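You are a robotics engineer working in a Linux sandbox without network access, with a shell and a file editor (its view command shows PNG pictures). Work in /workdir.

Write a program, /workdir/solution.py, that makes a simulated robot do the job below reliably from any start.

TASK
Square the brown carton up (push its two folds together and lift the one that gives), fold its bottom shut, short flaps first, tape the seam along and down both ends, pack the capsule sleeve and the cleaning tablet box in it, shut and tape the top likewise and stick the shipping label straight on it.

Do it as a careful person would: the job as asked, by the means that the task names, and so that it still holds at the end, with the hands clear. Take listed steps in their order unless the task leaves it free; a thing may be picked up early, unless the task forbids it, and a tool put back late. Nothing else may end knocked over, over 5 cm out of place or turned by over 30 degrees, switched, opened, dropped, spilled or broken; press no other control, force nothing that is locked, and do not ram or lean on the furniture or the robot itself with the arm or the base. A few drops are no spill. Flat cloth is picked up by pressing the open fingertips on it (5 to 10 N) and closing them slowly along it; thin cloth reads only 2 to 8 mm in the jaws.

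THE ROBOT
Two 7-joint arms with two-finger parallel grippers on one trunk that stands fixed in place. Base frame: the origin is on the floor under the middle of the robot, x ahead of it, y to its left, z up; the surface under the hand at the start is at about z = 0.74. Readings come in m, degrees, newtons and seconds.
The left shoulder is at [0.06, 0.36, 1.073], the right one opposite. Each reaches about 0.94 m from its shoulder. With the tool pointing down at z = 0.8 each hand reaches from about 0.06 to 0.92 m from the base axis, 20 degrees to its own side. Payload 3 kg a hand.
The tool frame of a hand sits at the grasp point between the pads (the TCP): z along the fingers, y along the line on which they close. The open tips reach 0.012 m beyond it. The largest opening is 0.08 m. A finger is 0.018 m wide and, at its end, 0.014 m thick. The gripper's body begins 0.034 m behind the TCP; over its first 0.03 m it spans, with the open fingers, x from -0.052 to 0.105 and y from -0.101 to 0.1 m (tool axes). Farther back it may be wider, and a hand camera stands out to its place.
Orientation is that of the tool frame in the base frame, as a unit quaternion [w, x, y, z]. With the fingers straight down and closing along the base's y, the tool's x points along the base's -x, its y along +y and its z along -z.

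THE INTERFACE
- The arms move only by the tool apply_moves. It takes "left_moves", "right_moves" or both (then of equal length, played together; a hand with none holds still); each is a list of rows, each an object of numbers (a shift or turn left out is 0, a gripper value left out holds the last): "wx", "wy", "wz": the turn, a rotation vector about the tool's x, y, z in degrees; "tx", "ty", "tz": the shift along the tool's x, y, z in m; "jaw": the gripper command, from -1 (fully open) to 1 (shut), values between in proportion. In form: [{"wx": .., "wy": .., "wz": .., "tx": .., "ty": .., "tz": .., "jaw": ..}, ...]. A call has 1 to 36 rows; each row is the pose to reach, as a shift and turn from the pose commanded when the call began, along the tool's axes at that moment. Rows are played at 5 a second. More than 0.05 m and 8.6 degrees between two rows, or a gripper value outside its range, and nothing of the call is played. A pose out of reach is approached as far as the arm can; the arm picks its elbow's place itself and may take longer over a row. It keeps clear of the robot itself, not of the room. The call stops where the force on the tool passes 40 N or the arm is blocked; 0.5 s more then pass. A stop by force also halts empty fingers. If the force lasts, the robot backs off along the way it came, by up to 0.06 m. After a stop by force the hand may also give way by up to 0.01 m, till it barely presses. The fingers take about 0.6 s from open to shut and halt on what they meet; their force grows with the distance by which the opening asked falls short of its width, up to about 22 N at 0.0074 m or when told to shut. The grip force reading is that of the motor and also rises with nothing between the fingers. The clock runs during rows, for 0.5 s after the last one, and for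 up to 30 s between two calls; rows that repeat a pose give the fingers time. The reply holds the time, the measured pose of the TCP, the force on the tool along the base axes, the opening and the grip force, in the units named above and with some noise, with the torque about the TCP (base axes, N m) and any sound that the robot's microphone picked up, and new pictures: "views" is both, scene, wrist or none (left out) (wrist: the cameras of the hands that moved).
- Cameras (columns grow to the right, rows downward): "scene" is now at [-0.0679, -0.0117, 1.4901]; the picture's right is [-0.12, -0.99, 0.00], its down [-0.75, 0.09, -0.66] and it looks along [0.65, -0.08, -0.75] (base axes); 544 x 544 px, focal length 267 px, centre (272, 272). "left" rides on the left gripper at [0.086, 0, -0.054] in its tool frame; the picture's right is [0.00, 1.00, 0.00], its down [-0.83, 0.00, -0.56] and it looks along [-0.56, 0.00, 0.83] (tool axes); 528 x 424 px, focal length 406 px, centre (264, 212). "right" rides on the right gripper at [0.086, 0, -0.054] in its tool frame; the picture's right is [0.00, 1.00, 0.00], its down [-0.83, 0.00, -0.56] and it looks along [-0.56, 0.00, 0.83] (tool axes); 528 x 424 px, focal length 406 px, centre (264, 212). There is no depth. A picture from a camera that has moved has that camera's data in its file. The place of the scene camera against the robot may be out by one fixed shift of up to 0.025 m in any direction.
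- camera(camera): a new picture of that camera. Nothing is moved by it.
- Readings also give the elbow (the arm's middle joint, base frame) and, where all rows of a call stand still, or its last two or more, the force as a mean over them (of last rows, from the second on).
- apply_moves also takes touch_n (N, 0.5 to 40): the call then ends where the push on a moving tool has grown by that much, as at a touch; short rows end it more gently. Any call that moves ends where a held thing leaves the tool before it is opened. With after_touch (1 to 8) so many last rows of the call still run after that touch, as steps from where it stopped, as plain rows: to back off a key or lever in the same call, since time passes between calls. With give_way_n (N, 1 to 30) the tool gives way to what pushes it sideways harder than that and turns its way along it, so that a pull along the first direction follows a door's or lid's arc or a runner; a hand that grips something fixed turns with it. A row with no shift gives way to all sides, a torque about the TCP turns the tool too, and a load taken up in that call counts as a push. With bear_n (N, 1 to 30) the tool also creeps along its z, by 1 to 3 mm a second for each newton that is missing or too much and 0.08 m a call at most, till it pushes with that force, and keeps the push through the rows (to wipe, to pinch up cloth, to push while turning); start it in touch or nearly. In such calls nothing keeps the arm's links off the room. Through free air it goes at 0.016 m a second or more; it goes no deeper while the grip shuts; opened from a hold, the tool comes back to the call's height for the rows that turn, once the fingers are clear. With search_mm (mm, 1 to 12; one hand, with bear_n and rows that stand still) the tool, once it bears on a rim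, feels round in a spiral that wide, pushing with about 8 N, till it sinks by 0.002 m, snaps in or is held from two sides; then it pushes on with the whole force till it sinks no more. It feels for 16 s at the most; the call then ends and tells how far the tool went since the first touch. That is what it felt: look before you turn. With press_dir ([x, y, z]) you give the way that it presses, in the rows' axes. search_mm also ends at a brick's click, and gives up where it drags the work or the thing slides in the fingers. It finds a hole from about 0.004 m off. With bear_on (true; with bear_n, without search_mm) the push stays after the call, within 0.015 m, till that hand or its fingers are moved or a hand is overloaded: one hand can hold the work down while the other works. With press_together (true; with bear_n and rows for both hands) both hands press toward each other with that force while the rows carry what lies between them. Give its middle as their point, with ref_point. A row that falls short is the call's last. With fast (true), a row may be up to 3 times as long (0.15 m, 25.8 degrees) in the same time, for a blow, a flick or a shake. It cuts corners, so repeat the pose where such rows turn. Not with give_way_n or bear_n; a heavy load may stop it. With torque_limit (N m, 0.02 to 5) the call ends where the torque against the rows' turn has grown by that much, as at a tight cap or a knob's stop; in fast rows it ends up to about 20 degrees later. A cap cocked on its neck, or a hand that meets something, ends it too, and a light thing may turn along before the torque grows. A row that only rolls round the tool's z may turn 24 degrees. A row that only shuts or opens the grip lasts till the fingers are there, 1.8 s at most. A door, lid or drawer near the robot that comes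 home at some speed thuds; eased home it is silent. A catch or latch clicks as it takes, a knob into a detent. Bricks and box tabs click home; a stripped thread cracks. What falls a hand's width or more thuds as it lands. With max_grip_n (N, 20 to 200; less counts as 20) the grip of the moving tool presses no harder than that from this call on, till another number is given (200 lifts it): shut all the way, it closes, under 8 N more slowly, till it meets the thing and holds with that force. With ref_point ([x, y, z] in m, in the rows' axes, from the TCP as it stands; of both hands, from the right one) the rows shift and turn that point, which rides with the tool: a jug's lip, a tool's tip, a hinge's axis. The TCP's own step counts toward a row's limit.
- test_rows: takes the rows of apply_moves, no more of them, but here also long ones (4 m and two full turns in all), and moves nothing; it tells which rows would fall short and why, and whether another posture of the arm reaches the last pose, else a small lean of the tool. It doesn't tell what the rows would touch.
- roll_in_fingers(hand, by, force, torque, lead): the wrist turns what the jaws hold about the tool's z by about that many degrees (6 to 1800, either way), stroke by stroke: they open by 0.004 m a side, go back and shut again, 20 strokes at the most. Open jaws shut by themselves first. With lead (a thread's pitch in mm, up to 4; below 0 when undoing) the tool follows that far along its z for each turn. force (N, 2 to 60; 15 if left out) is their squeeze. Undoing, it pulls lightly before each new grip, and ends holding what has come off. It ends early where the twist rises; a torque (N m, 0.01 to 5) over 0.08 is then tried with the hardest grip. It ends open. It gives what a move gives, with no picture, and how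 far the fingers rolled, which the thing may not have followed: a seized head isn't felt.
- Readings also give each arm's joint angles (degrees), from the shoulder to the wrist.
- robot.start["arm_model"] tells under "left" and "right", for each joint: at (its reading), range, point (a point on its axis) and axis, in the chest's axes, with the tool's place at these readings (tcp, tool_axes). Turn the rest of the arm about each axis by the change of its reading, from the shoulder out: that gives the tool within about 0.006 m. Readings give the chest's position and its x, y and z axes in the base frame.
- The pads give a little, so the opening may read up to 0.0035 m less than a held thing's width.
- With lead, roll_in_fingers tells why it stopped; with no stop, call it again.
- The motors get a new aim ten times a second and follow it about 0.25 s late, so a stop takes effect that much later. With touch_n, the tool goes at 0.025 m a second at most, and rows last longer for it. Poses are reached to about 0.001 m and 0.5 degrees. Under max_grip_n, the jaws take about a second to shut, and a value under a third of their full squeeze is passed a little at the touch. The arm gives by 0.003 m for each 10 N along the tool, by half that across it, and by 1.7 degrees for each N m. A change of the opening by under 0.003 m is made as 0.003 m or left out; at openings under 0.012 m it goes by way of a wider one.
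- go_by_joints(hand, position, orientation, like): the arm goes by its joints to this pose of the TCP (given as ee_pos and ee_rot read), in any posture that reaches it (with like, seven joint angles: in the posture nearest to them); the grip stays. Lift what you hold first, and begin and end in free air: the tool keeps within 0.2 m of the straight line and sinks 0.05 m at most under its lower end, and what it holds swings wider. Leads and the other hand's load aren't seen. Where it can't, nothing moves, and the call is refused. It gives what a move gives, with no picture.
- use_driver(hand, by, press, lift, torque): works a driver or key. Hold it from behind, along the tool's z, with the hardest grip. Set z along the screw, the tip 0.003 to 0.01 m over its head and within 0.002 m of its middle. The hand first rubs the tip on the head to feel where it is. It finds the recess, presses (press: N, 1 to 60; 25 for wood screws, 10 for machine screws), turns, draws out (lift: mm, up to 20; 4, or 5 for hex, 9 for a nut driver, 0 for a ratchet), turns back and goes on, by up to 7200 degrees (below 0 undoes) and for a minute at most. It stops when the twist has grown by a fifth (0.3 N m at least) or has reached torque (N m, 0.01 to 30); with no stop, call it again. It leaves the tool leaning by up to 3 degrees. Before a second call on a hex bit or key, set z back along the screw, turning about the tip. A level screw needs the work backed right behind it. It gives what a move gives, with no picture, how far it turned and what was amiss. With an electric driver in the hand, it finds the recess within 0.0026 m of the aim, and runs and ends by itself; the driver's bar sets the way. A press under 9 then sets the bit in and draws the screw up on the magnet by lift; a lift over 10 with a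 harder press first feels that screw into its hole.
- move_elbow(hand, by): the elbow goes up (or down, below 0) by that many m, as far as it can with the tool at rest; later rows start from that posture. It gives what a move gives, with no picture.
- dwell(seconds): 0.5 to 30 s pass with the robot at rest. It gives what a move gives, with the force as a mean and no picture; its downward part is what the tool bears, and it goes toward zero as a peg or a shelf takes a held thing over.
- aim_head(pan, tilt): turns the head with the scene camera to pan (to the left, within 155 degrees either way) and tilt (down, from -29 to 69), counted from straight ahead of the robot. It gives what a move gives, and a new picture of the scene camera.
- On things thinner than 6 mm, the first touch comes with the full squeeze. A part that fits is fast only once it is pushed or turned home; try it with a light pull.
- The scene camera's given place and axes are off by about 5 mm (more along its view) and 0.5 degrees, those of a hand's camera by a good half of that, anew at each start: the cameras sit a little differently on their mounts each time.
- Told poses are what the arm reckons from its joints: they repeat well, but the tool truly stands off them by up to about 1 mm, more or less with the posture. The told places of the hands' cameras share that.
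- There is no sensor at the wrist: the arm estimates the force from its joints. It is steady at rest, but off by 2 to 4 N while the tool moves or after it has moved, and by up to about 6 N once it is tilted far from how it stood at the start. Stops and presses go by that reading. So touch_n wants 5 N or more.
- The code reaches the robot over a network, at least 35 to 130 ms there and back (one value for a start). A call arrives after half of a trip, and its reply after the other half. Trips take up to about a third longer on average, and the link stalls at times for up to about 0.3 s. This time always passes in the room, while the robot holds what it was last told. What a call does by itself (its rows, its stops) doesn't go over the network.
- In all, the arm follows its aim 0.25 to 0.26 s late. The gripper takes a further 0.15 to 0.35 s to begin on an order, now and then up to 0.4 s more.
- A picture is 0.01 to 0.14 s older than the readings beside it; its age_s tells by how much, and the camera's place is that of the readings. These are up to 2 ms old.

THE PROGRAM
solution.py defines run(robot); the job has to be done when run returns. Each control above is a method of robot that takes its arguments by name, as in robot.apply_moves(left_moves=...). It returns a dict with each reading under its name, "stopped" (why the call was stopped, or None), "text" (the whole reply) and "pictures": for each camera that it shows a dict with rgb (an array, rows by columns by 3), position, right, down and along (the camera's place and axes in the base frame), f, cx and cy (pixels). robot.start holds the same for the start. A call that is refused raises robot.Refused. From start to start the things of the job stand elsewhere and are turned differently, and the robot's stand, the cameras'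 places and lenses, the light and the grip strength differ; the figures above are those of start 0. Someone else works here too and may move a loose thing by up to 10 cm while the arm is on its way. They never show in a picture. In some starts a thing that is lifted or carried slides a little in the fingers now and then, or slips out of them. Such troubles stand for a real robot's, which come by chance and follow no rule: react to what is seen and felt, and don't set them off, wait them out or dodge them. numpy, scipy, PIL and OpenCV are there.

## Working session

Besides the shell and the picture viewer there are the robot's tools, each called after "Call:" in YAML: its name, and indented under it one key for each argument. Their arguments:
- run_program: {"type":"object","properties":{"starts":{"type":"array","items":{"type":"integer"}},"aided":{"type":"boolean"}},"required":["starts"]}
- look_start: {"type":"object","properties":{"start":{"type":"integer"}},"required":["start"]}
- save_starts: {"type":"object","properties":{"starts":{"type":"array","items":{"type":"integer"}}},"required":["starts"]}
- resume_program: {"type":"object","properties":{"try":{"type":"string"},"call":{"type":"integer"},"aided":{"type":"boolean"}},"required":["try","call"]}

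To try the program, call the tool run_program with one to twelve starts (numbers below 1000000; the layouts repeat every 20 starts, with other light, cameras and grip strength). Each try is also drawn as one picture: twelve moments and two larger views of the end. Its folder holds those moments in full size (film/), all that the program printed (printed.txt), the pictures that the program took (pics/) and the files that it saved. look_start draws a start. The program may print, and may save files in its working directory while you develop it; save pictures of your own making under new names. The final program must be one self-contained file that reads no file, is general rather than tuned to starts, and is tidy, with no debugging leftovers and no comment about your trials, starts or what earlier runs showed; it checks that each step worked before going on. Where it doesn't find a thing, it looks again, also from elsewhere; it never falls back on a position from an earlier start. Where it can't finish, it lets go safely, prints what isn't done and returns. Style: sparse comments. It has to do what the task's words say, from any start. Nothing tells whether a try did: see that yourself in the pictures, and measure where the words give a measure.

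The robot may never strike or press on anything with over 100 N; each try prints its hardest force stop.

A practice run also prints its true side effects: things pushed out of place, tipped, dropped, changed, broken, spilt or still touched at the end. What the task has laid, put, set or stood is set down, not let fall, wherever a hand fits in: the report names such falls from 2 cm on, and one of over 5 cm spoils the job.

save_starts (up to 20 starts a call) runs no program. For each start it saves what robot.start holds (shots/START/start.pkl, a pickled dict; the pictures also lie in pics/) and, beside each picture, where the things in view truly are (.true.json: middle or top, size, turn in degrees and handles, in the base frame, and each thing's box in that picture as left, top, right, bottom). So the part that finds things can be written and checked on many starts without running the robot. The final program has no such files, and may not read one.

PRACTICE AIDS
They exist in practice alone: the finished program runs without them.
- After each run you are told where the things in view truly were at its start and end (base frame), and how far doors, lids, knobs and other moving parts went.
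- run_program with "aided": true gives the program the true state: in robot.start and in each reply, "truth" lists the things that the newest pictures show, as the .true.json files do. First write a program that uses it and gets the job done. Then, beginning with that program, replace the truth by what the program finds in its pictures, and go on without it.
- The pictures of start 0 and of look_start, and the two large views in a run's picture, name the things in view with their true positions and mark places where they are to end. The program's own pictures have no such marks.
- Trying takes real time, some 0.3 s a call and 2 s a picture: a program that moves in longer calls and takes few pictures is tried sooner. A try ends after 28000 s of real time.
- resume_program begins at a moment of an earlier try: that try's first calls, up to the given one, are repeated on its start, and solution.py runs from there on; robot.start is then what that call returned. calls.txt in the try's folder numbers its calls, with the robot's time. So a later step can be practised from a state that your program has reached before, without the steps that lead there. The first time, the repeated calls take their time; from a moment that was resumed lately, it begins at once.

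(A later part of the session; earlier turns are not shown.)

```bash
cd /workdir && cat src/f_job.py
```

```text
SHAPES = {CARTON: flat_shape, GUN: gun_shape, LABEL: label_shape,
          SLEEVE: lambda: goods_shape(SLEEVE), TABLETS: lambda: goods_shape(TABLETS)}


class Job:
    def __init__(self, robot):
        self.robot, self.bot = robot, Bot(robot)
        self.lenses = {camera: Lens() for camera in HANDS}
        self.places, self.edge, self.clutter, self.bench = {}, 0.0, None, None
        self.held, self.blocked = {}, set()

    def picture(self, camera):
        return self.robot.camera(camera=camera)["pictures"][camera]

    def view(self, camera):
        return View(self.picture(camera), self.lenses[camera], self.edge, self.bot.gap(camera))

    def home(self, hands=(R, L)):
        for h in hands:
            if np.linalg.norm(self.bot.aim[h][0] - HOME[h][0]) > 0.01:
                self.bot.enter({h: [HOME[h]]})

    def alone(self, h, poses, gap=None):
        self.home([other for other in HANDS if other != h])
        self.bot.enter({h: poses}, {h: gap})

    def search(self, name, shape, views):
        """Looks for a thing in these views and, while it isn't found, from other places."""
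        lookouts = [(L, V(0.5, 0.0, TABLE)), (R, V(0.55, -0.3, TABLE)), (L, V(0.55, 0.3, TABLE)), (R, V(0.65, -0.05, TABLE))]
        while True:
            match, place = max((view.search(name, shape) for view in views), key=lambda result: result[0])
            if match > 0.5:
                return place
            if not lookouts:
                raise Failed(f"the {name} wasn't found")
            views = [self.look(*lookouts.pop(0), 0.42)]

    def look(self, h, target, distance, lean=20):
        self.alone(h, [view_pose(h, target, distance, lean)], 0.08)
        return self.view(h)

    def locate(self, name, shape=None, extra=()):
        """A close look at a thing. Gives its place, then the values of the shape's arguments."""
        shape, place = shape or SHAPES[name], self.places[name]
        for lean in (20, 20, 30, 12):
            h = L if place[1] > -0.2 else R
            corners = placed(np.vstack(shape(*extra)), place)
            middle, span = (corners.max(0) + corners.min(0)) / 2, np.ptp(corners, axis=0)
            view = self.look(h, middle, 0.25 + 0.5 * span[2] + 0.3 * span[1], lean)
            fitted, match = view.fit(name, shape, [(*place, *extra)], (0.016, 0.016, 6, *[12] * len(extra)))
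            self.note(name, fitted, match)
            if match > 0.7 and np.linalg.norm(fitted[:2] - place[:2]) < 0.04:
                self.places[name] = fitted[:3]
                return fitted
            place = fitted[:3] if match > 0.7 else self.search(name, lambda: shape(*extra), [view])
        raise Failed(f"the {name} doesn't look as it should")

    def confirm(self, name, h, slack=(0.012, 0.012, 10)):
        """A last look, from right beside a thing, for it may have been moved meanwhile."""
        place = self.places[name]
        fitted, match = self.view(h).fit(name, SHAPES[name], [place], (0.006, 0.006, 3), 4, whole=False)
        self.note("confirm", name[:3], (fitted - place) * (1000, 1000, 1), match)
        if match < 0.5 or np.any(abs(fitted - place) > slack):
            raise Failed(f"the {name} was moved")

    def note(self, *a):
        pass

    def room(self, *names, extra=()):
        return Room(self.clutter, *extra, *(solid(BODIES[name], self.places[name]) for name in names if name in self.places))

    def both(self, place, pose, values, gap=None):
        self.bot.play({h: [on(place, pose(h, v)) for v in values] for h in HANDS}, {h: gap for h in HANDS})

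    def survey(self):
        self.bot.enter({h: [LOOKOUT[h]] for h in HANDS}, {h: 0.08 for h in HANDS})
        pictures = {h: [self.picture(h)] for h in HANDS}
        self.bot.move_all({h: [rolled(LOOKOUT[h], -SIDE[h] * a) for a in (15, 30, 45)] for h in HANDS})
        for h in HANDS:
            pictures[h].append(self.picture(h))
            self.note("lens", *self.lenses[h].calibrate(pictures[h], self.bot.gap(h)), self.lenses[h].shift * 1000)
        starts = sum((View(pictures[h][0], self.lenses[h]).table_starts() for h in HANDS), [])
        if len(starts) < 5:
            raise Failed("the table's edge wasn't found")
        self.edge = float(np.percentile(starts, 25))
        views = [View(pictures[h][0], self.lenses[h], self.edge) for h in HANDS]
        self.places = {name: self.search(name, shape, views) for name, shape in SHAPES.items()}
        self.clutter = clutter(views, self.places)
        self.bench = choose_bench(self.room(GUN, LABEL), self.room(*SIZE), self.edge)

    def choose_flat(self):
        return choose_flat(self.room(GUN, LABEL), self.room(*SIZE), self.edge, self.places[CARTON], self.bench)

    def make_room(self):
        flat = self.choose_flat()
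        gun = placed(hand_points([(GUN_GRIP + (TABLE + 0.029) * Z, GUN_TOOL)], 0.05), self.places[GUN])
        swept = Room(traced(np.vstack([bench_sweep(self.bench), opening_sweep(self.places[CARTON], flat, self.bench), gun])))
        for name in SIZE:
            rest = [other for other in self.places if other not in (name, CARTON)]
            later, now = self.room(*rest, extra=[solid(OPEN_CARTON, self.bench)]), self.room(*rest, CARTON)
            in_the_way = swept.clearance(placed(filled(BODIES[name][0], 0.03), self.places[name])) < 0.012
            way = None if in_the_way else first_in_reach(name, packings(name, self.places[name], later, self.bench), self.bot.arms)
            if way is None or way.roll or way.cramped > 0.02:
                self.park(name, now, later, swept)

    def park(self, name, now, later, swept):
        way = self.take_goods(name, parkings(name, self.locate(name), now, later, swept, self.edge))
        self.held[way.hand] = name, way.onward[:-1]
        self.set_down(way.hand)
        self.places[name] = way.goal

    def check_held(self, h):
        name = self.held[h][0]
        if self.bot.gap(h) < (0.015 if name == GUN else SIZE[name][1] - 0.0045):
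            del self.held[h]
            raise Failed(f"the {name} slipped out")

    def set_down(self, h):
        name, (*over, pose) = self.held[h]
        self.bot.move(h, *over)
        self.check_held(h)
        self.bot.creep(h, pose, touch_n=10)
        self.bot.jaws(h, self.bot.gap(h) + 0.024)
        del self.held[h]
        self.bot.move(h, shifted(pose, 0.05 * Z), raised(pose, 1.0))

    def take_goods(self, name, ways):
        way = first_in_reach(name, (way for way in ways if (way.hand, way.lean, way.roll) not in self.blocked), self.bot.arms)
        if way is None:
            raise Failed(f"the {name} is out of reach")
        h, width, (pose, lifted) = way.hand, SIZE[name][1], taking_poses(name, way)
        self.note("take", h, str(way.end.round(2)), way.lean, way.roll, way.cramped, "" if way.goal is None else str(way.goal.round(2)))
        self.alone(h, [shifted(pose, 0.07 * Z), pose, lifted, *way.onward], width + 0.022)
        self.confirm(name, h)
        self.blocked.add((h, way.lean, way.roll))
        self.bot.lower(h, pose)
        self.blocked.clear()
        self.bot.jaws(h, width - 0.005)
        self.held[h] = name, [lifted, shifted(pose, 0.02 * Z), pose]
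        self.note("grip", self.bot.gap(h), self.bot.last[h + "_finger_force"])
        self.bot.move(h, shifted(pose, 0.02 * Z), lifted)
        self.check_held(h)
        return way

    def slide_carton(self):
        for _ in range(4):
            start = self.locate(CARTON)
            flat = self.choose_flat()
            if np.linalg.norm((flat - start) * (1, 1, 0.003)) < 0.012:
                return
            h = L if start[1] + flat[1] > -0.1 else R
            press = [touch(V(0, 0, TABLE + z), down(), -Z, 0.08) for z in (0.03, 0.0035)]
            self.alone(h, [on(start, press[0]), on(flat, press[1])], 0.08)
            self.confirm(CARTON, h)
            self.bot.creep(h, on(start, press[1]))
            self.bot.play({h: path(self.bot.aim[h], [on(flat, press[1])], 0.008, 2)})
            self.bot.move(h, on(flat, press[0]), raised(on(flat, press[0]), 0.95))
            self.places[CARTON] = flat
        self.locate(CARTON)

    def square(self):
        bot, place = self.bot, self.places[CARTON]
        K = axes(place)[1]
        outside = {h: shifted(on(place, square_pose(h, 2)), K @ Y * SIDE[h] * 0.012) for h in HANDS}
        self.bot.enter({h: [shifted(outside[h], 0.012 * Z), *(on(place, square_pose(h, a)) for a in (45, 90))] for h in (R, L)},
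                      {L: 0.0, R: 0.046})
        self.confirm(CARTON, L, (0.05, 0.015, 6))
        bot.creep(L, shifted(outside[L], 0.003 * Z), step=0.002)
        bot.creep(L, shifted(outside[L], -0.005 * Z), step=0.0005, touch_n=6)
        error = bot.pose(L)[0][2] + 0.0015 - outside[L][0][2]
        self.note("table", error, bot.last["stopped"])
        error = np.clip(error, -0.002, 0.003) * Z

        def pose(h, a, press=0.003):
            return shifted(square_pose(h, a, push, press), error * (h == L))

        bot.move_all({L: [shifted(outside[L], error)], R: [outside[R]]}, step=0.005)
        push, rest = 0.0, bot.force(R)
        bot.creep(L, on(place, pose(L, 2)))
        for push in steps(-0.003, 0.03, 0.003):
            bot.creep(R, on(place, pose(R, 2)))
            if (rest - bot.force(R)) @ K @ Y > 18:
                break
        self.note("push", push, rest - bot.force(R))
        self.both(place, pose, steps(2, 131, 4))
        bot.dwell(25)
        bot.play({R: [on(place, pose(R, a, 0.001)) for a in steps(131, 92, 4)]})
        bot.creep(R, shifted(bot.aim[R], K @ V(0, -0.012, 0.008)), step=0.002)
        bot.move_all({h: [shifted(bot.aim[h], K @ V(0, SIDE[h] * 0.03, 0.1))] for h in HANDS})
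        self.places[CARTON] = place + (*K[:2, 1] * 0.01, 0)
        lean = self.locate(CARTON, tube_shape, [0])[3]
        if abs(lean) > 10:
            raise Failed("the carton isn't square")

    def flip(self, number, end):
        flip, start = FLIPS[number], self.places[CARTON]

        def pose(h, k, lift=0.0, out=-0.002):
            return on(part_way(start, end, k), flip_pose(h, flip, k, lift, out))

        def play(values):
            self.bot.play({h: [pose(h, *v) for v in values] for h in HANDS})

        self.bot.enter({h: [pose(h, 0, 0.08, 0.045), pose(h, 0), pose(h, 0.3, 0.015), pose(h, 0.6, 0.015), pose(h, 1)] for h in (R, L)},
                      {h: 0.0 for h in HANDS})
        self.bot.move_all({h: [pose(h, 0, 0, 0.0185)] for h in HANDS})
        rest = {h: self.bot.force(h) for h in HANDS}
        play([(0, 0, out) for out in (0.0125, 0.0075, 0.0035, 0.0015, 0, -0.002, -0.002)])
        self.note("squeeze", *(self.bot.force(h) - rest[h] for h in HANDS))
        play([(0, lift) for lift in (0.002, 0.006, 0.011, 0.015)] + [(k * k * (3 - 2 * k), 0.015) for k in steps(0, 1, 1 / 25)]
             + [(1, lift) for lift in (0.011, 0.007, 0.004, 0.002, 0.0005, 0)])
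        self.note("down", *(self.bot.force(h) - rest[h] for h in HANDS))
        play([(1, 0, out) for out in (0.0005, 0.0035, 0.0115, 0.0215)] + [(1, up, 0.0215 + up / 4) for up in steps(0, 0.16, 0.04)])
        self.places[CARTON] = V(*end)

    def stand_upside_down(self):
        self.flip(0, self.bench)
        self.locate(CARTON, lambda: box_shape(UPSIDE_DOWN, 0, 0))

    def turn_upright(self):
        self.locate(CARTON, lambda: box_shape(UPSIDE_DOWN))
        self.flip(1, lying_place(self.bench))
        self.locate(CARTON, lambda: tube_shape(0, HALF[2]))
        self.flip(2, self.bench)
        self.locate(CARTON, lambda: box_shape(UPRIGHT, 0, 0))

    def bend(self, pose, start, limit, back, gap, hold, hover=0.015):
        """Both hands bend two opposite flaps together, so that the carton stays put."""
        place = self.places[CARTON]
        self.bot.enter({h: [on(place, shifted(pose(h, start, hover), 0.03 * Z)), *(on(place, pose(h, a)) for a in (start, 10, 90, limit))]
                       for h in (R, L)}, {h: gap for h in HANDS})
        self.bot.move_all({h: [on(place, pose(h, start, hover))] for h in HANDS}, step=0.015)
        rest = {h: self.bot.force(h) for h in HANDS}
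        self.both(place, lambda h, off: pose(h, start, off), hover * V(0.66, 0.33, 0.13, 0))
        self.both(place, pose, [*steps(start, -10, 4)] * (start < -10) + [*steps(max(start, -10), 40, 2.8), *steps(40, limit, 4.5)])
        self.note("bent", *(self.bot.force(h) - rest[h] for h in HANDS))
        self.bot.dwell(hold)
        self.both(place, pose, steps(limit, back, 5))
        return axes(place)[1]

    def fold_short_flaps(self, z):
        K = self.bend(lambda h, a, off=0.0: short_pose(h, z, a, off), 0, 152 if z == UPSIDE_DOWN else 139, 65, 0.08, 25)
        self.bot.move_all({h: [shifted(self.bot.aim[h], K @ V(0, SIDE[h] * 0.05, 0.13))] for h in HANDS})
        self.locate(CARTON, lambda long: box_shape(z, 85, long), [0 if z == UPSIDE_DOWN else -60])

    def fold_long_flaps(self, z):
        K = self.bend(lambda h, a, off=0.0: long_pose(h, z, a, off), 0 if z == UPSIDE_DOWN else -75, 92, 30, 0.06, 20)
        self.bot.move_all({h: [shifted(self.bot.aim[h], K @ V(-SIDE[h] * 0.03, 0, 0.1))] for h in HANDS})
        self.locate(CARTON, lambda: box_shape(z, 88, 48))

    def spread_flaps(self):
        self.bend(lambda h, a, off=0.0: spread_pose(h, UPRIGHT, a, off), 0, 115, 45, 0.06, 3, 0.008)
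        self.bot.move_all({h: [shifted(self.bot.aim[h], 0.1 * Z)] for h in HANDS})
        self.locate(CARTON, lambda long: box_shape(UPRIGHT, 0, long), [-60])

    def hold(self, z, along):
        bot, place = self.bot, self.places[CARTON]
        bot.enter({L: [on(place, hold_pose(z, along, 0.13))]}, like=(52, 15, 3, 131, 5, 0, -8))
        bot.move(L, on(place, hold_pose(z, along, 0.055)), gap=0.08)
        rest = bot.force(L)
        bot.creep(L, on(place, hold_pose(z, along, 0.02)), gap=0.08)
        bot.creep(L, on(place, hold_pose(z, along, -0.004)), gap=0.06)
        self.note("hold", bot.force(L) - rest)

    def take_gun(self):
        pose = on(self.places[GUN], (GUN_GRIP + (TABLE + 0.029) * Z, GUN_TOOL))
        above, high = shifted(pose, 0.05 * Z), shifted(pose, V(0.05, 0, 0.24))
        self.bot.enter({R: [high, above, pose]}, {R: 0.05})
        self.bot.move(R, above)
        self.confirm(GUN, R)
        self.bot.lower(R, pose)
        self.bot.jaws(R, 0.0)
        self.held[R] = GUN, [high, shifted(pose, 0.03 * Z), pose]
        self.bot.move(R, above, high)
        self.check_held(R)

    def tape(self, z):
        bot, end = self.bot, HALF[1]
        self.locate(GUN)
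        self.home([R])
        self.hold(z, -0.065)
        self.take_gun()
        place = self.places[CARTON]

        def roll(points):
            bot.play({R: [on(place, gun_pose(z, *point)) for point in points]})
            self.note("roll", points[-1], bot.force(R) - rest, bot.heard[-40:])

        bot.move(R, *(on(place, pose) for pose in gun_detour(z)))
        self.check_held(R)
        bot.move(R, on(place, gun_pose(z, end + 0.022, -0.05)), step=0.005)
        rest, bot.heard = bot.force(R), ""
        roll([(end + out, -0.05) for out in steps(0.022, 0.001, 0.002)])
        roll([(end + 0.001, up) for up in steps(-0.05, 0, 0.005)]
             + [(end + np.interp(up, (0, 0.014), (0.001, 0.003)), up) for up in steps(0, 0.014, 0.003)])
        roll([(end - s, np.interp(s, (0.01, 0.02), (0.014, 0.0095))) for s in steps(-0.003, 0.035, 0.003)])
        if "rip" not in bot.heard:
            raise Failed("the tape didn't take")
        bot.creep(L, on(place, hold_pose(z, -0.065, 0.02)), step=0.005)
        bot.move(L, on(place, shifted(hold_pose(z, -0.05, 0.04), -0.11 * X)))
        roll([(end - s, 0.0095, np.interp(s, (0.04, 0.19), (-85, -141))) for s in steps(0.035, 0.2, 0.006)])
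        bot.move(L, on(place, hold_pose(z, 0.04, 0.04)), on(place, hold_pose(z, 0.04, 0.008)))
        bot.creep(L, on(place, hold_pose(z, 0.04, -0.003)))
        roll([(-end - 0.0095 * np.sin(a), 0.0095 * np.cos(a), -141) for a in np.radians(steps(-15, 75, 15))]
             + [(-end - np.interp(up, (-0.012, 0), (0.004, 0.009)), up, -141) for up in steps(0, -0.052, 0.005)])
        roll([(-end - out, -0.052, -141) for out in steps(0.004, 0.13, 0.008)])
        if "snap" not in bot.heard:
            raise Failed("the tape wasn't cut")
        bot.move_all({R: [on(place, gun_pose(z, -end - 0.13, 0.05, -110))], L: [on(place, hold_pose(z, 0.04, 0.1))]})
        self.set_down(R)

    def pack(self, name):
        bot, place = self.bot, self.places[CARTON]
        room = self.room(GUN, LABEL, *(other for other in SIZE if other != name), extra=[solid(OPEN_CARTON, place)])
        way = self.take_goods(name, packings(name, self.locate(name), room, place))
        h, (*over, inside) = way.hand, way.onward
        bot.move(h, *over)
        self.check_held(h)
        bot.lower(h, inside, 0.015)
        self.note("packed", bot.pose(h)[0], bot.last["stopped"])
        bot.jaws(h, SIZE[name][1] + 0.006)
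        del self.held[h]
        bot.move(h, shifted(bot.aim[h], 0.03 * Z), raised(bot.aim[h], 1.0), step=0.025)
        del self.places[name]
        self.locate(CARTON, lambda long: box_shape(UPRIGHT, 0, long), [-60])

    def take_label(self):
        bot, label, place = self.bot, self.locate(LABEL), self.places[CARTON]
        h, pitch = choose_peeling(label, place, self.room(GUN, extra=[solid(box_shape(UPRIGHT), place)]), bot.arms)
        self.note("peel", h, pitch)
        above, before, *bent, peeled, lifted = poses = peel_poses(h, label, pitch)
        bot.enter({OTHER[h]: [shifted(HOME[OTHER[h]], V(0.04, 0.18, 0) * (h == R))]})
        bot.enter({h: poses}, {h: 0.045})
        self.confirm(LABEL, h)
        bot.move(h, before)
        bot.move(h, bent[0], step=0.01)
        bot.play({h: bent + bent[-1:] * 5}, {h: [*np.linspace(0.045, 0.014, len(bent))] + [0.0] * 5})
        self.note("shut", bot.gap(h), bot.force(h))
        bot.creep(h, peeled)
        bot.move(h, lifted, step=0.012)
        self.note("pinched", bot.gap(h))
        return h

    def stick_label(self):
        bot, place = self.bot, self.locate(CARTON, lambda: box_shape(UPRIGHT))
        h = self.take_label()
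        *laying, free, away = poses = lay_poses(h, place)
        other = OTHER[h]

        def dab(along, *ups):
            return [on(place, dab_pose(other, along, up)) for up in ups]

        bot.enter({h: poses})
        bot.enter({other: dab(0.11, 0.12) + dab(0.035, 0) + dab(-0.05, 0)}, {other: 0.03})
        bot.creep(h, *laying)
        self.note("laid")
        bot.move(other, *dab(0.02, 0.02))
        bot.creep(other, *dab(0.02, -0.004))
        self.note("pressed", bot.force(other))
        bot.jaws(h, 0.012)
        bot.creep(h, free, step=0.002)
        self.note("freed", bot.force(other))
        bot.move(h, away)
        self.home([h])
        for along in (0.02, 0.047, 0.0, -0.02, -0.047):
            bot.creep(other, *dab(along, 0.006, -0.004, -0.004, 0.006))
        self.note("dabbed")
        bot.move(other, raised(bot.aim[other], 1.0))
        self.places[LABEL] = V(*placed(LABEL_ACROSS * X, place)[:2], place[2] + 90)
        if abs(wrap(self.locate(LABEL, lambda: label_shape(UPRIGHT + HALF[2]))[2] - place[2] - 90)) > 8:
            raise Failed("the label is askew")

    def withdraw(self):
        """Lifts the hands off the work and puts back what they hold."""
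        bot = self.bot
        bot.sync(*HANDS)
        for h in sorted(HANDS, key=lambda h: -bot.aim[h][0][2]):
            back = shifted(bot.aim[h], -0.03 * bot.aim[h][1][:, 2])
            with contextlib.suppress(Failed):
                if back[0][2] < 1.03:
                    bot.move(h, back, levelled(back), step=0.02)
        for h in sorted(HANDS, key=lambda h: h in self.held):
            with contextlib.suppress(Failed):
                if h in self.held:
                    self.check_held(h)
                    bot.enter({h: self.held[h][1][-2:]})
                    self.held[h] = self.held[h][0], self.held[h][1][-2:]
                    self.set_down(h)
            with contextlib.suppress(Failed):
                self.home([h])

    def steps(self):
        return [("look the table over", self.survey), ("make room", self.make_room), ("lay the carton ready", self.slide_carton),
                ("square the carton up", self.square), ("stand it on its top", self.stand_upside_down),
                ("fold the bottom's short flaps", lambda: self.fold_short_flaps(UPSIDE_DOWN)),
                ("fold the bottom's long flaps", lambda: self.fold_long_flaps(UPSIDE_DOWN)),
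                ("tape the bottom", lambda: self.tape(UPSIDE_DOWN)), ("turn the carton upright", self.turn_upright),
                ("spread the top flaps", self.spread_flaps),
                ("pack the capsule sleeve", lambda: self.pack(SLEEVE)), ("pack the tablet box", lambda: self.pack(TABLETS)),
                ("fold the top's short flaps", lambda: self.fold_short_flaps(UPRIGHT)),
                ("fold the top's long flaps", lambda: self.fold_long_flaps(UPRIGHT)),
                ("tape the top", lambda: self.tape(UPRIGHT)), ("stick the label on", self.stick_label), ("clear the hands", self.home)]
```

```bash
cd /workdir && cat src/z_dev.py mkdev.py x.sh dev/m2.py
```

```text
import base64, builtins, pickle, traceback, zlib
np.set_printoptions(precision=3, suppress=True, linewidth=200)
#STATE
LOG = open("log.txt", "w", buffering=1)
VERBOSE = FIRST > 0


def log(*a, loud=False):
    print(*a, file=LOG)
    if loud or VERBOSE:
        print(*a)


WATCH = {"capsule sleeve": "cap", "cleaning tablet box": "tab", "red tape gun": "gun", "label feeder": "feeder", "brown carton": "carton", "leaflet": "leaflet"}


class Spy:
    def __init__(self, robot):
        self.r, self.start, self.Refused, self.n, self.T, self.t = robot, robot.start, robot.Refused, CALL0, {}, 0
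        self.last, self.seen, self.inhand = robot.start, {}, {}

    def watch(self, reply):
        for t in reply.get("truth", []):
            n = WATCH.get(t["name"])
            if n is None:
                continue
            c = V(*t["centre"])
            poses = {}
            for h in HANDS:
                w, x, y, z = self.last[h + "_ee_rot"]
                poses[h] = V(*self.last[h + "_ee_pos"]), Rotation.from_quat([x, y, z, w]).as_matrix()
            h = min(HANDS, key=lambda h: np.linalg.norm(poses[h][0] - c))
            d = np.linalg.norm(poses[h][0] - c)
            holder = [k for k, v in self.job.held.items() if v[0][:3] == n or v[0] == GUN and n == "gun"]
            if holder:
                rel = poses[holder[0]][1].T @ (c - poses[holder[0]][0])
                if n in self.inhand and np.linalg.norm(rel - self.inhand[n]) > 0.004:
                    log("  SLID", self.n, n, (1000 * self.inhand[n]).round(), (1000 * rel).round(), t["yaw"], t.get("tilt"), loud=np.linalg.norm(rel - self.inhand[n]) > 0.008)
                    self.inhand[n] = rel
                self.inhand.setdefault(n, rel)
            else:
                if n in self.seen and n not in self.inhand and np.linalg.norm(c - self.seen[n][0]) > (0.015 if n != "leaflet" else 0.003) and (n != "carton" or min(d, self.seen[n][1]) > 0.19):
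                    log("  MOVED", n, "calls", self.seen[n][2], self.n, "t%.0f" % self.t, self.seen[n][0], c, "tcp %.2f>%.2f" % (self.seen[n][1], d), loud=n != "carton" or self.n - self.seen[n][2] < 3)
                self.inhand.pop(n, None)
            self.seen[n] = c, d, self.n

    def __getattr__(self, name):
        def call(**kw):
            before = self.last
            try:
                reply = getattr(self.r, name)(**kw)
            except self.Refused as e:
                log("  ! refused", name, kw.get("hand"), str(e)[:150], loud=name != "go_by_joints")
                raise
            self.n += 1
            self.t = reply.get("time_s", self.t)
            if "time_s" in reply:
                self.last = reply
            for line in reply["text"].split("\n"):
                if "short" in line or "leant" in line or ("heard" in line and "rip" not in line and "snap" not in line) or "stopped in" in line:
                    log("  !", self.n, line[:200 if "short" in line else 100], loud="as much as was asked" not in line)
            if name == "go_by_joints":
                h = kw["hand"]
                arm, q0, q1 = self.job.bot.arms[h], *(np.radians(r[h + "_joint angles"]) for r in (before, reply))
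                poses = [arm.forward(q0 + (q1 - q0) * k)[:2] for k in np.linspace(0, 1, 15)]
                tops = np.array([p - r[:, 2] * d for p, r in poses for d in (0.21, 0.255)])
                lamp = np.maximum(1.39 - tops[:, 2], 0.57 - 0.47 * (tops[:, 2] - 1.39) - tops[:, 0])[tops[:, 1] > -0.25]
                print("  J", self.n, h[0], *np.degrees(q0).round().astype(int), ">", *np.degrees(q1).round().astype(int), "low %.2f lamp %.2f" % (hand_points(poses)[:, 2].min(), lamp.min(initial=1) - 0.05), file=LOG)
            self.T = {t["name"].replace("brown carton ", ""): t for t in reply.get("truth", [])} or self.T
            self.watch(reply)
            return reply
        return call


def true_place(T, name):
    if name in SIZE:
        t = T.get("capsule sleeve" if name == SLEEVE else "cleaning tablet box")
        return t and V(*t["centre"][:2], t["yaw"])
    if name == LABEL:
        t = T.get("shipping label")
        return t and V(*t["centre"][:2], t["yaw"] + 90)
    if name == GUN:
        t = T.get("red tape gun")
        return t and V(*t["handles"][0][:2], t["yaw"])
    w = T.get("back wall")
    if w and w["now"] > 170:
        a = wrap(np.degrees(np.arctan2(w["axis"][1], w["axis"][0])), 180)
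        return V(*(V(*w["centre"]) + rot(Z, a) @ V(0, 0.07, 0))[:2], a)
    for a, c, turn in (("left", "right", 0), ("back", "front", 90)):
        for end in ("bottom", "top"):
            if f"{a} {end} flap" in T and f"{c} {end} flap" in T:
                p, q = (np.array(T[f"{n} {end} flap"]["pivot"]) for n in (a, c))
                if abs(p[2] - q[2]) < 0.02 and p[2] > 0.825:
                    return V(*(p + q)[:2] / 2, np.degrees(np.arctan2(*(p - q)[1::-1])) - 90 + turn)
    if w and abs(w["axis"][2]) < 0.3:
        return V(*w["centre"][:2], np.degrees(np.arctan2(w["axis"][1], w["axis"][0])))


def short(v):
    if isinstance(v, (np.ndarray, tuple, list)):
        v = np.asarray(v, float)
        return str(v.round().astype(int) if abs(v).max() > 1.2 and not isinstance(v, tuple) else v.round(3)).replace("  ", " ")
    return "%.4f" % v if isinstance(v, (float, np.floating)) else str(v)[:40]


def note(self, tag, *a):
    T = self.robot.T
    if tag in SHAPES:
        p = true_place(T, tag)
        err = "?" if p is None else "%.0f %.0f %.1f" % (*(a[0] - [*p, *a[0][3:]])[:2] * 1000, wrap(a[0][2] - p[2], 180))
        fl = " ".join(f"{n[0]}{n.split()[1][0]}{t['now']:.0f}" for n, t in sorted(T.items()) if "now" in t and n[0] in "bl") if tag == CARTON else ""
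        log(" ", tag[:3], "%.3f %.3f" % tuple(a[0][:2]), a[0][2:].round(1), "m%.2f" % a[1], "err", err, fl, loud=a[1] < 0.7)
    else:
        log(" ", tag, *map(short, a))


Job.note = note


def run(robot):
    spy = Spy(robot)
    state = pickle.loads(zlib.decompress(base64.b64decode(STATE))) if STATE else None
    if state:
        spy.start = {**robot.start, **state["start"]}
    job = spy.job = Job(spy)
    if state:
        job.__dict__.update(state["job"])
        job.bot.aim = state["aim"]
        for c in HANDS:
            d = state["lenses"][c]
            job.lenses[c].__dict__.update(d if isinstance(d, dict) else {"tint": d[0], "shift": d[1]})

    def save(k):
        pickle.dump({"call": spy.n, "start": {n: spy.start[n] for n in ("arm_model", "chest position")}, "aim": job.bot.aim,
                     "lenses": {c: l.__dict__ for c, l in job.lenses.items()},
                     "job": {n: v for n, v in job.__dict__.items() if n not in ("robot", "bot", "lenses")}}, open(f"state{k}.pkl", "wb"))

    for k, (what, step) in list(enumerate(job.steps()))[FIRST:LAST]:
        save(k)
        log(k, what[:24], "t%.0f c%d" % (spy.t, spy.n))
        for attempt in range(TRIES):
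            try:
                step()
                break
            except (Failed, robot.Refused) as e:
                log("FAILED", k, "c%d" % spy.n, [f.name for f in traceback.extract_tb(e.__traceback__)][1:], str(e)[:120], loud=True)
                log([(job.bot.pose(h)[0], job.bot.last[h + "_joint angles"]) for h in HANDS])
                job.picture("scene")
                if attempt < TRIES - 1:
                    job.withdraw()
        else:
            return
        if k == 0:
            log("  edge %.3f" % job.edge, "bench", job.bench, "flat", job.choose_flat())
    save(k + 1)
    log("END", k + 1, loud=True)
#!/usr/bin/env python
# mkdev.py FIRST LAST [run folder prefix]
import os,sys,glob,pickle,zlib,base64
first,last=int(sys.argv[1]),int(sys.argv[2]); state=''; call=0
if len(sys.argv)>3:
    d=glob.glob(f'/workdir/runs/{sys.argv[3]}*')[0]; raw=open(glob.glob(f'{d}/**/state{first}.pkl',recursive=True)[0],'rb').read()
    state=base64.b64encode(zlib.compress(raw)).decode(); call=pickle.loads(raw)['call']; print(d.split('/')[-1],'call',call)
s=''.join(open(f).read() for f in sorted(glob.glob('/workdir/src/[a-f]_*.py')))+open('/workdir/src/z_dev.py').read().replace('#STATE',f'FIRST, LAST, CALL0, TRIES, STATE = {first}, {last}, {call}, {os.environ.get("TRIES", 2)}, "{state}"')
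open('/workdir/solution.py','w').write(s); compile(s,'s','exec')
#!/bin/bash
# x.sh file [FIRST prefix]: dev build + experiment file (redefines run or Job methods)
/workdir/mkdev.py ${2:-0} ${3:-17} $4 && cat $1 >> /workdir/solution.py && python -m py_compile /workdir/solution.py
from m1 import *
import time
ims=[]; S=surveys(); want=[int(a) for a in sys.argv[1:]] or list(S)
for i in want:
    j=cached(i,S[i]); im=base(j); t0=time.time()
    for n,p in j.places.items(): draw(im,n,p)
    j.bench=choose_bench(j.room(GUN,LABEL),j.room(*SIZE),j.edge); log=[]
    def park(name,now,later,swept):
        w=first_in_reach(name,parkings(name,j.places[name],now,later,swept,j.edge),ARM)
        if w is None: log.append(name[:3]+' NONE'); return
        log.append(f'{name[:3]} {w.hand[0]} c{w.cramped*1000:.0f} l{w.lean} r{w.roll} g{1000*now.clearance(placed(grasp_points(name,w.lean,w.roll),w.end)):.0f} {w.goal.round(2)}'); j.places[name]=w.goal; draw(im,name,w.goal,False)
    j.park=park; j.make_room(); flat=j.choose_flat(); draw(im,CARTON,flat,False); COL['b']=(0,0,0); draw(im,'b',j.bench,False,box_shape(UPRIGHT)[:1])
    fixed=j.room(GUN,LABEL); goods=j.room(*SIZE); s=''
    for name in SIZE:
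        w=first_in_reach(name,packings(name,j.places[name],j.room(GUN,LABEL,*([TABLETS] if name==SLEEVE else []),extra=[solid(OPEN_CARTON,j.bench)]),j.bench),ARM); s+=' NONE' if w is None else f' {w.hand[0]}{w.cramped*1000:.0f}'
    cl=[1000*r.clearance(sw) for sw in (bench_sweep(j.bench),opening_sweep(j.places[CARTON],flat,j.bench)) for r in (fixed,goods)]
    print(i,j.bench,flat.round(3),'cl',np.int32(cl),'|',' | '.join(log),'| pack',s,'%.0fs'%(time.time()-t0),flush=True)
    cv2.putText(im,str(i),(5,230),0,.6,(255,0,0)); ims.append(im)
ims+=[ims[0]*0]*(-len(ims)%4); Image.fromarray(np.vstack([np.hstack(ims[k:k+4]) for k in range(0,len(ims),4)])).save('/tmp/m.png')
```

View /tmp/m.png

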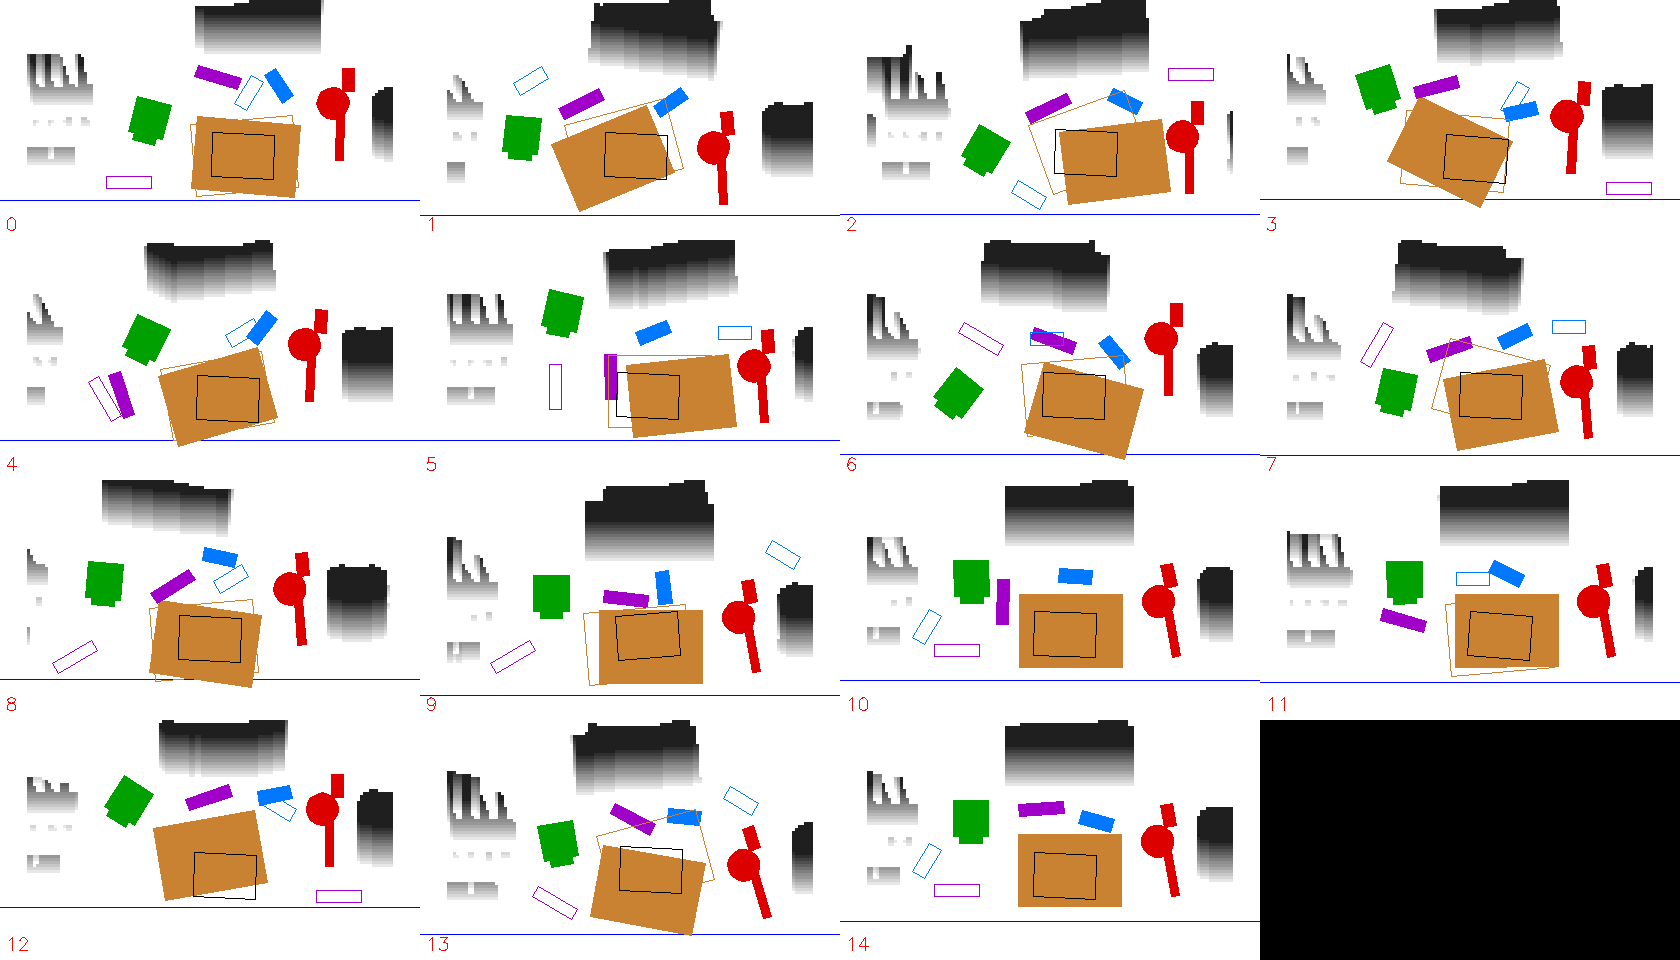

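```bash
cd /workdir && cat dev/m1.py && ls runs | tail -20 && ls dev
```

```text
from s1 import *
s0=start(0); ARM={h:Arm(s0['arm_model'][h],np.array(s0['chest position'])) for h in HANDS}
class FakeBot: arms=ARM
def job_of(fs):
    views,edge,P=views_of(fs); j=Job.__new__(Job); j.edge=edge; j.bot=FakeBot()
    j.places={n:max((v.search(n,sh) for v in views),key=lambda r:r[0])[1] for n,sh in SHAPES.items()}
    j.clutter=clutter(views,j.places); j.views=views; return j
def cached(i,fs):
    f=f'/tmp/job{i}.pkl'; import os
    if not os.path.exists(f):
        j=job_of(fs); pickle.dump((j.edge,j.places,fs),open(f,'wb'))
    edge,places,_=pickle.load(open(f,'rb')); views,_,_=views_of(fs); j=Job.__new__(Job); j.edge=edge; j.bot=FakeBot(); j.places=places; j.clutter=clutter(views,places); return j
S_=3
def px(p): return np.int32(np.c_[(0.65-p[:,1])*100*S_,(0.95-p[:,0])*100*S_])
def base(j):
    h=j.clutter.sum(2); im=np.dstack([np.uint8(255-h*8)]*3)[::-1,::-1]; im=cv2.resize(im,None,fx=S_,fy=S_,interpolation=0)
    cv2.line(im,(0,int((0.95-j.edge)*100*S_)),(500,int((0.95-j.edge)*100*S_)),(0,0,255)); return im
COL={CARTON:(200,130,50),GUN:(220,0,0),LABEL:(0,160,0),SLEEVE:(160,0,200),TABLETS:(0,120,255)}
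def draw(im,name,place,fill=True,parts=None):
    for part in parts or BODIES[name]:
        c=cv2.convexHull(px(placed(part,place))); cv2.fillConvexPoly(im,c,COL[name]) if fill else cv2.polylines(im,[c],True,COL[name])
if __name__=='__main__':
    ims=[]
    for i,fs in surveys().items():
        j=cached(i,fs); im=base(j)
        for n,p in j.places.items(): draw(im,n,p)
        cv2.putText(im,str(i),(5,230),0,.6,(255,0,0)); ims.append(im)
    ims+=[ims[0]*0]*(-len(ims)%4); Image.fromarray(np.vstack([np.hstack(ims[k:k+4]) for k in range(0,len(ims),4)])).save('/tmp/m.png')
081_start9
082_start9
083_start9
084_start9
085_start11
085_start9
086_start11
086_start12
086_start13
086_start14
087_start11
088_start11
089_start11
090_start11
091_start9
092_start9
093_start102
093_start103
093_start106
093_start112
arm.py
body.py
crop.py
dbg0.py
dbg1.py
e1.py
e2.py
g1.py
k.py
k10.py
k11.py
k12.py
kin.py
kin2.py
kin3.py
kin4.py
kin5.py
kin6.py
kin7.py
kin8.py
kin9.py
lib0.py
lib1.py
lib2.py
lib3.py
m1.py
m2.py
m3.py
map.py
mont.py
off.py
ops.py
p1.py
p2.py
p3.py
p4.py
p5.py
s1.py
s2.py
sq_test.py
t1.py
tools.py
v1.py
v2.py
v3.py
v4.py
```

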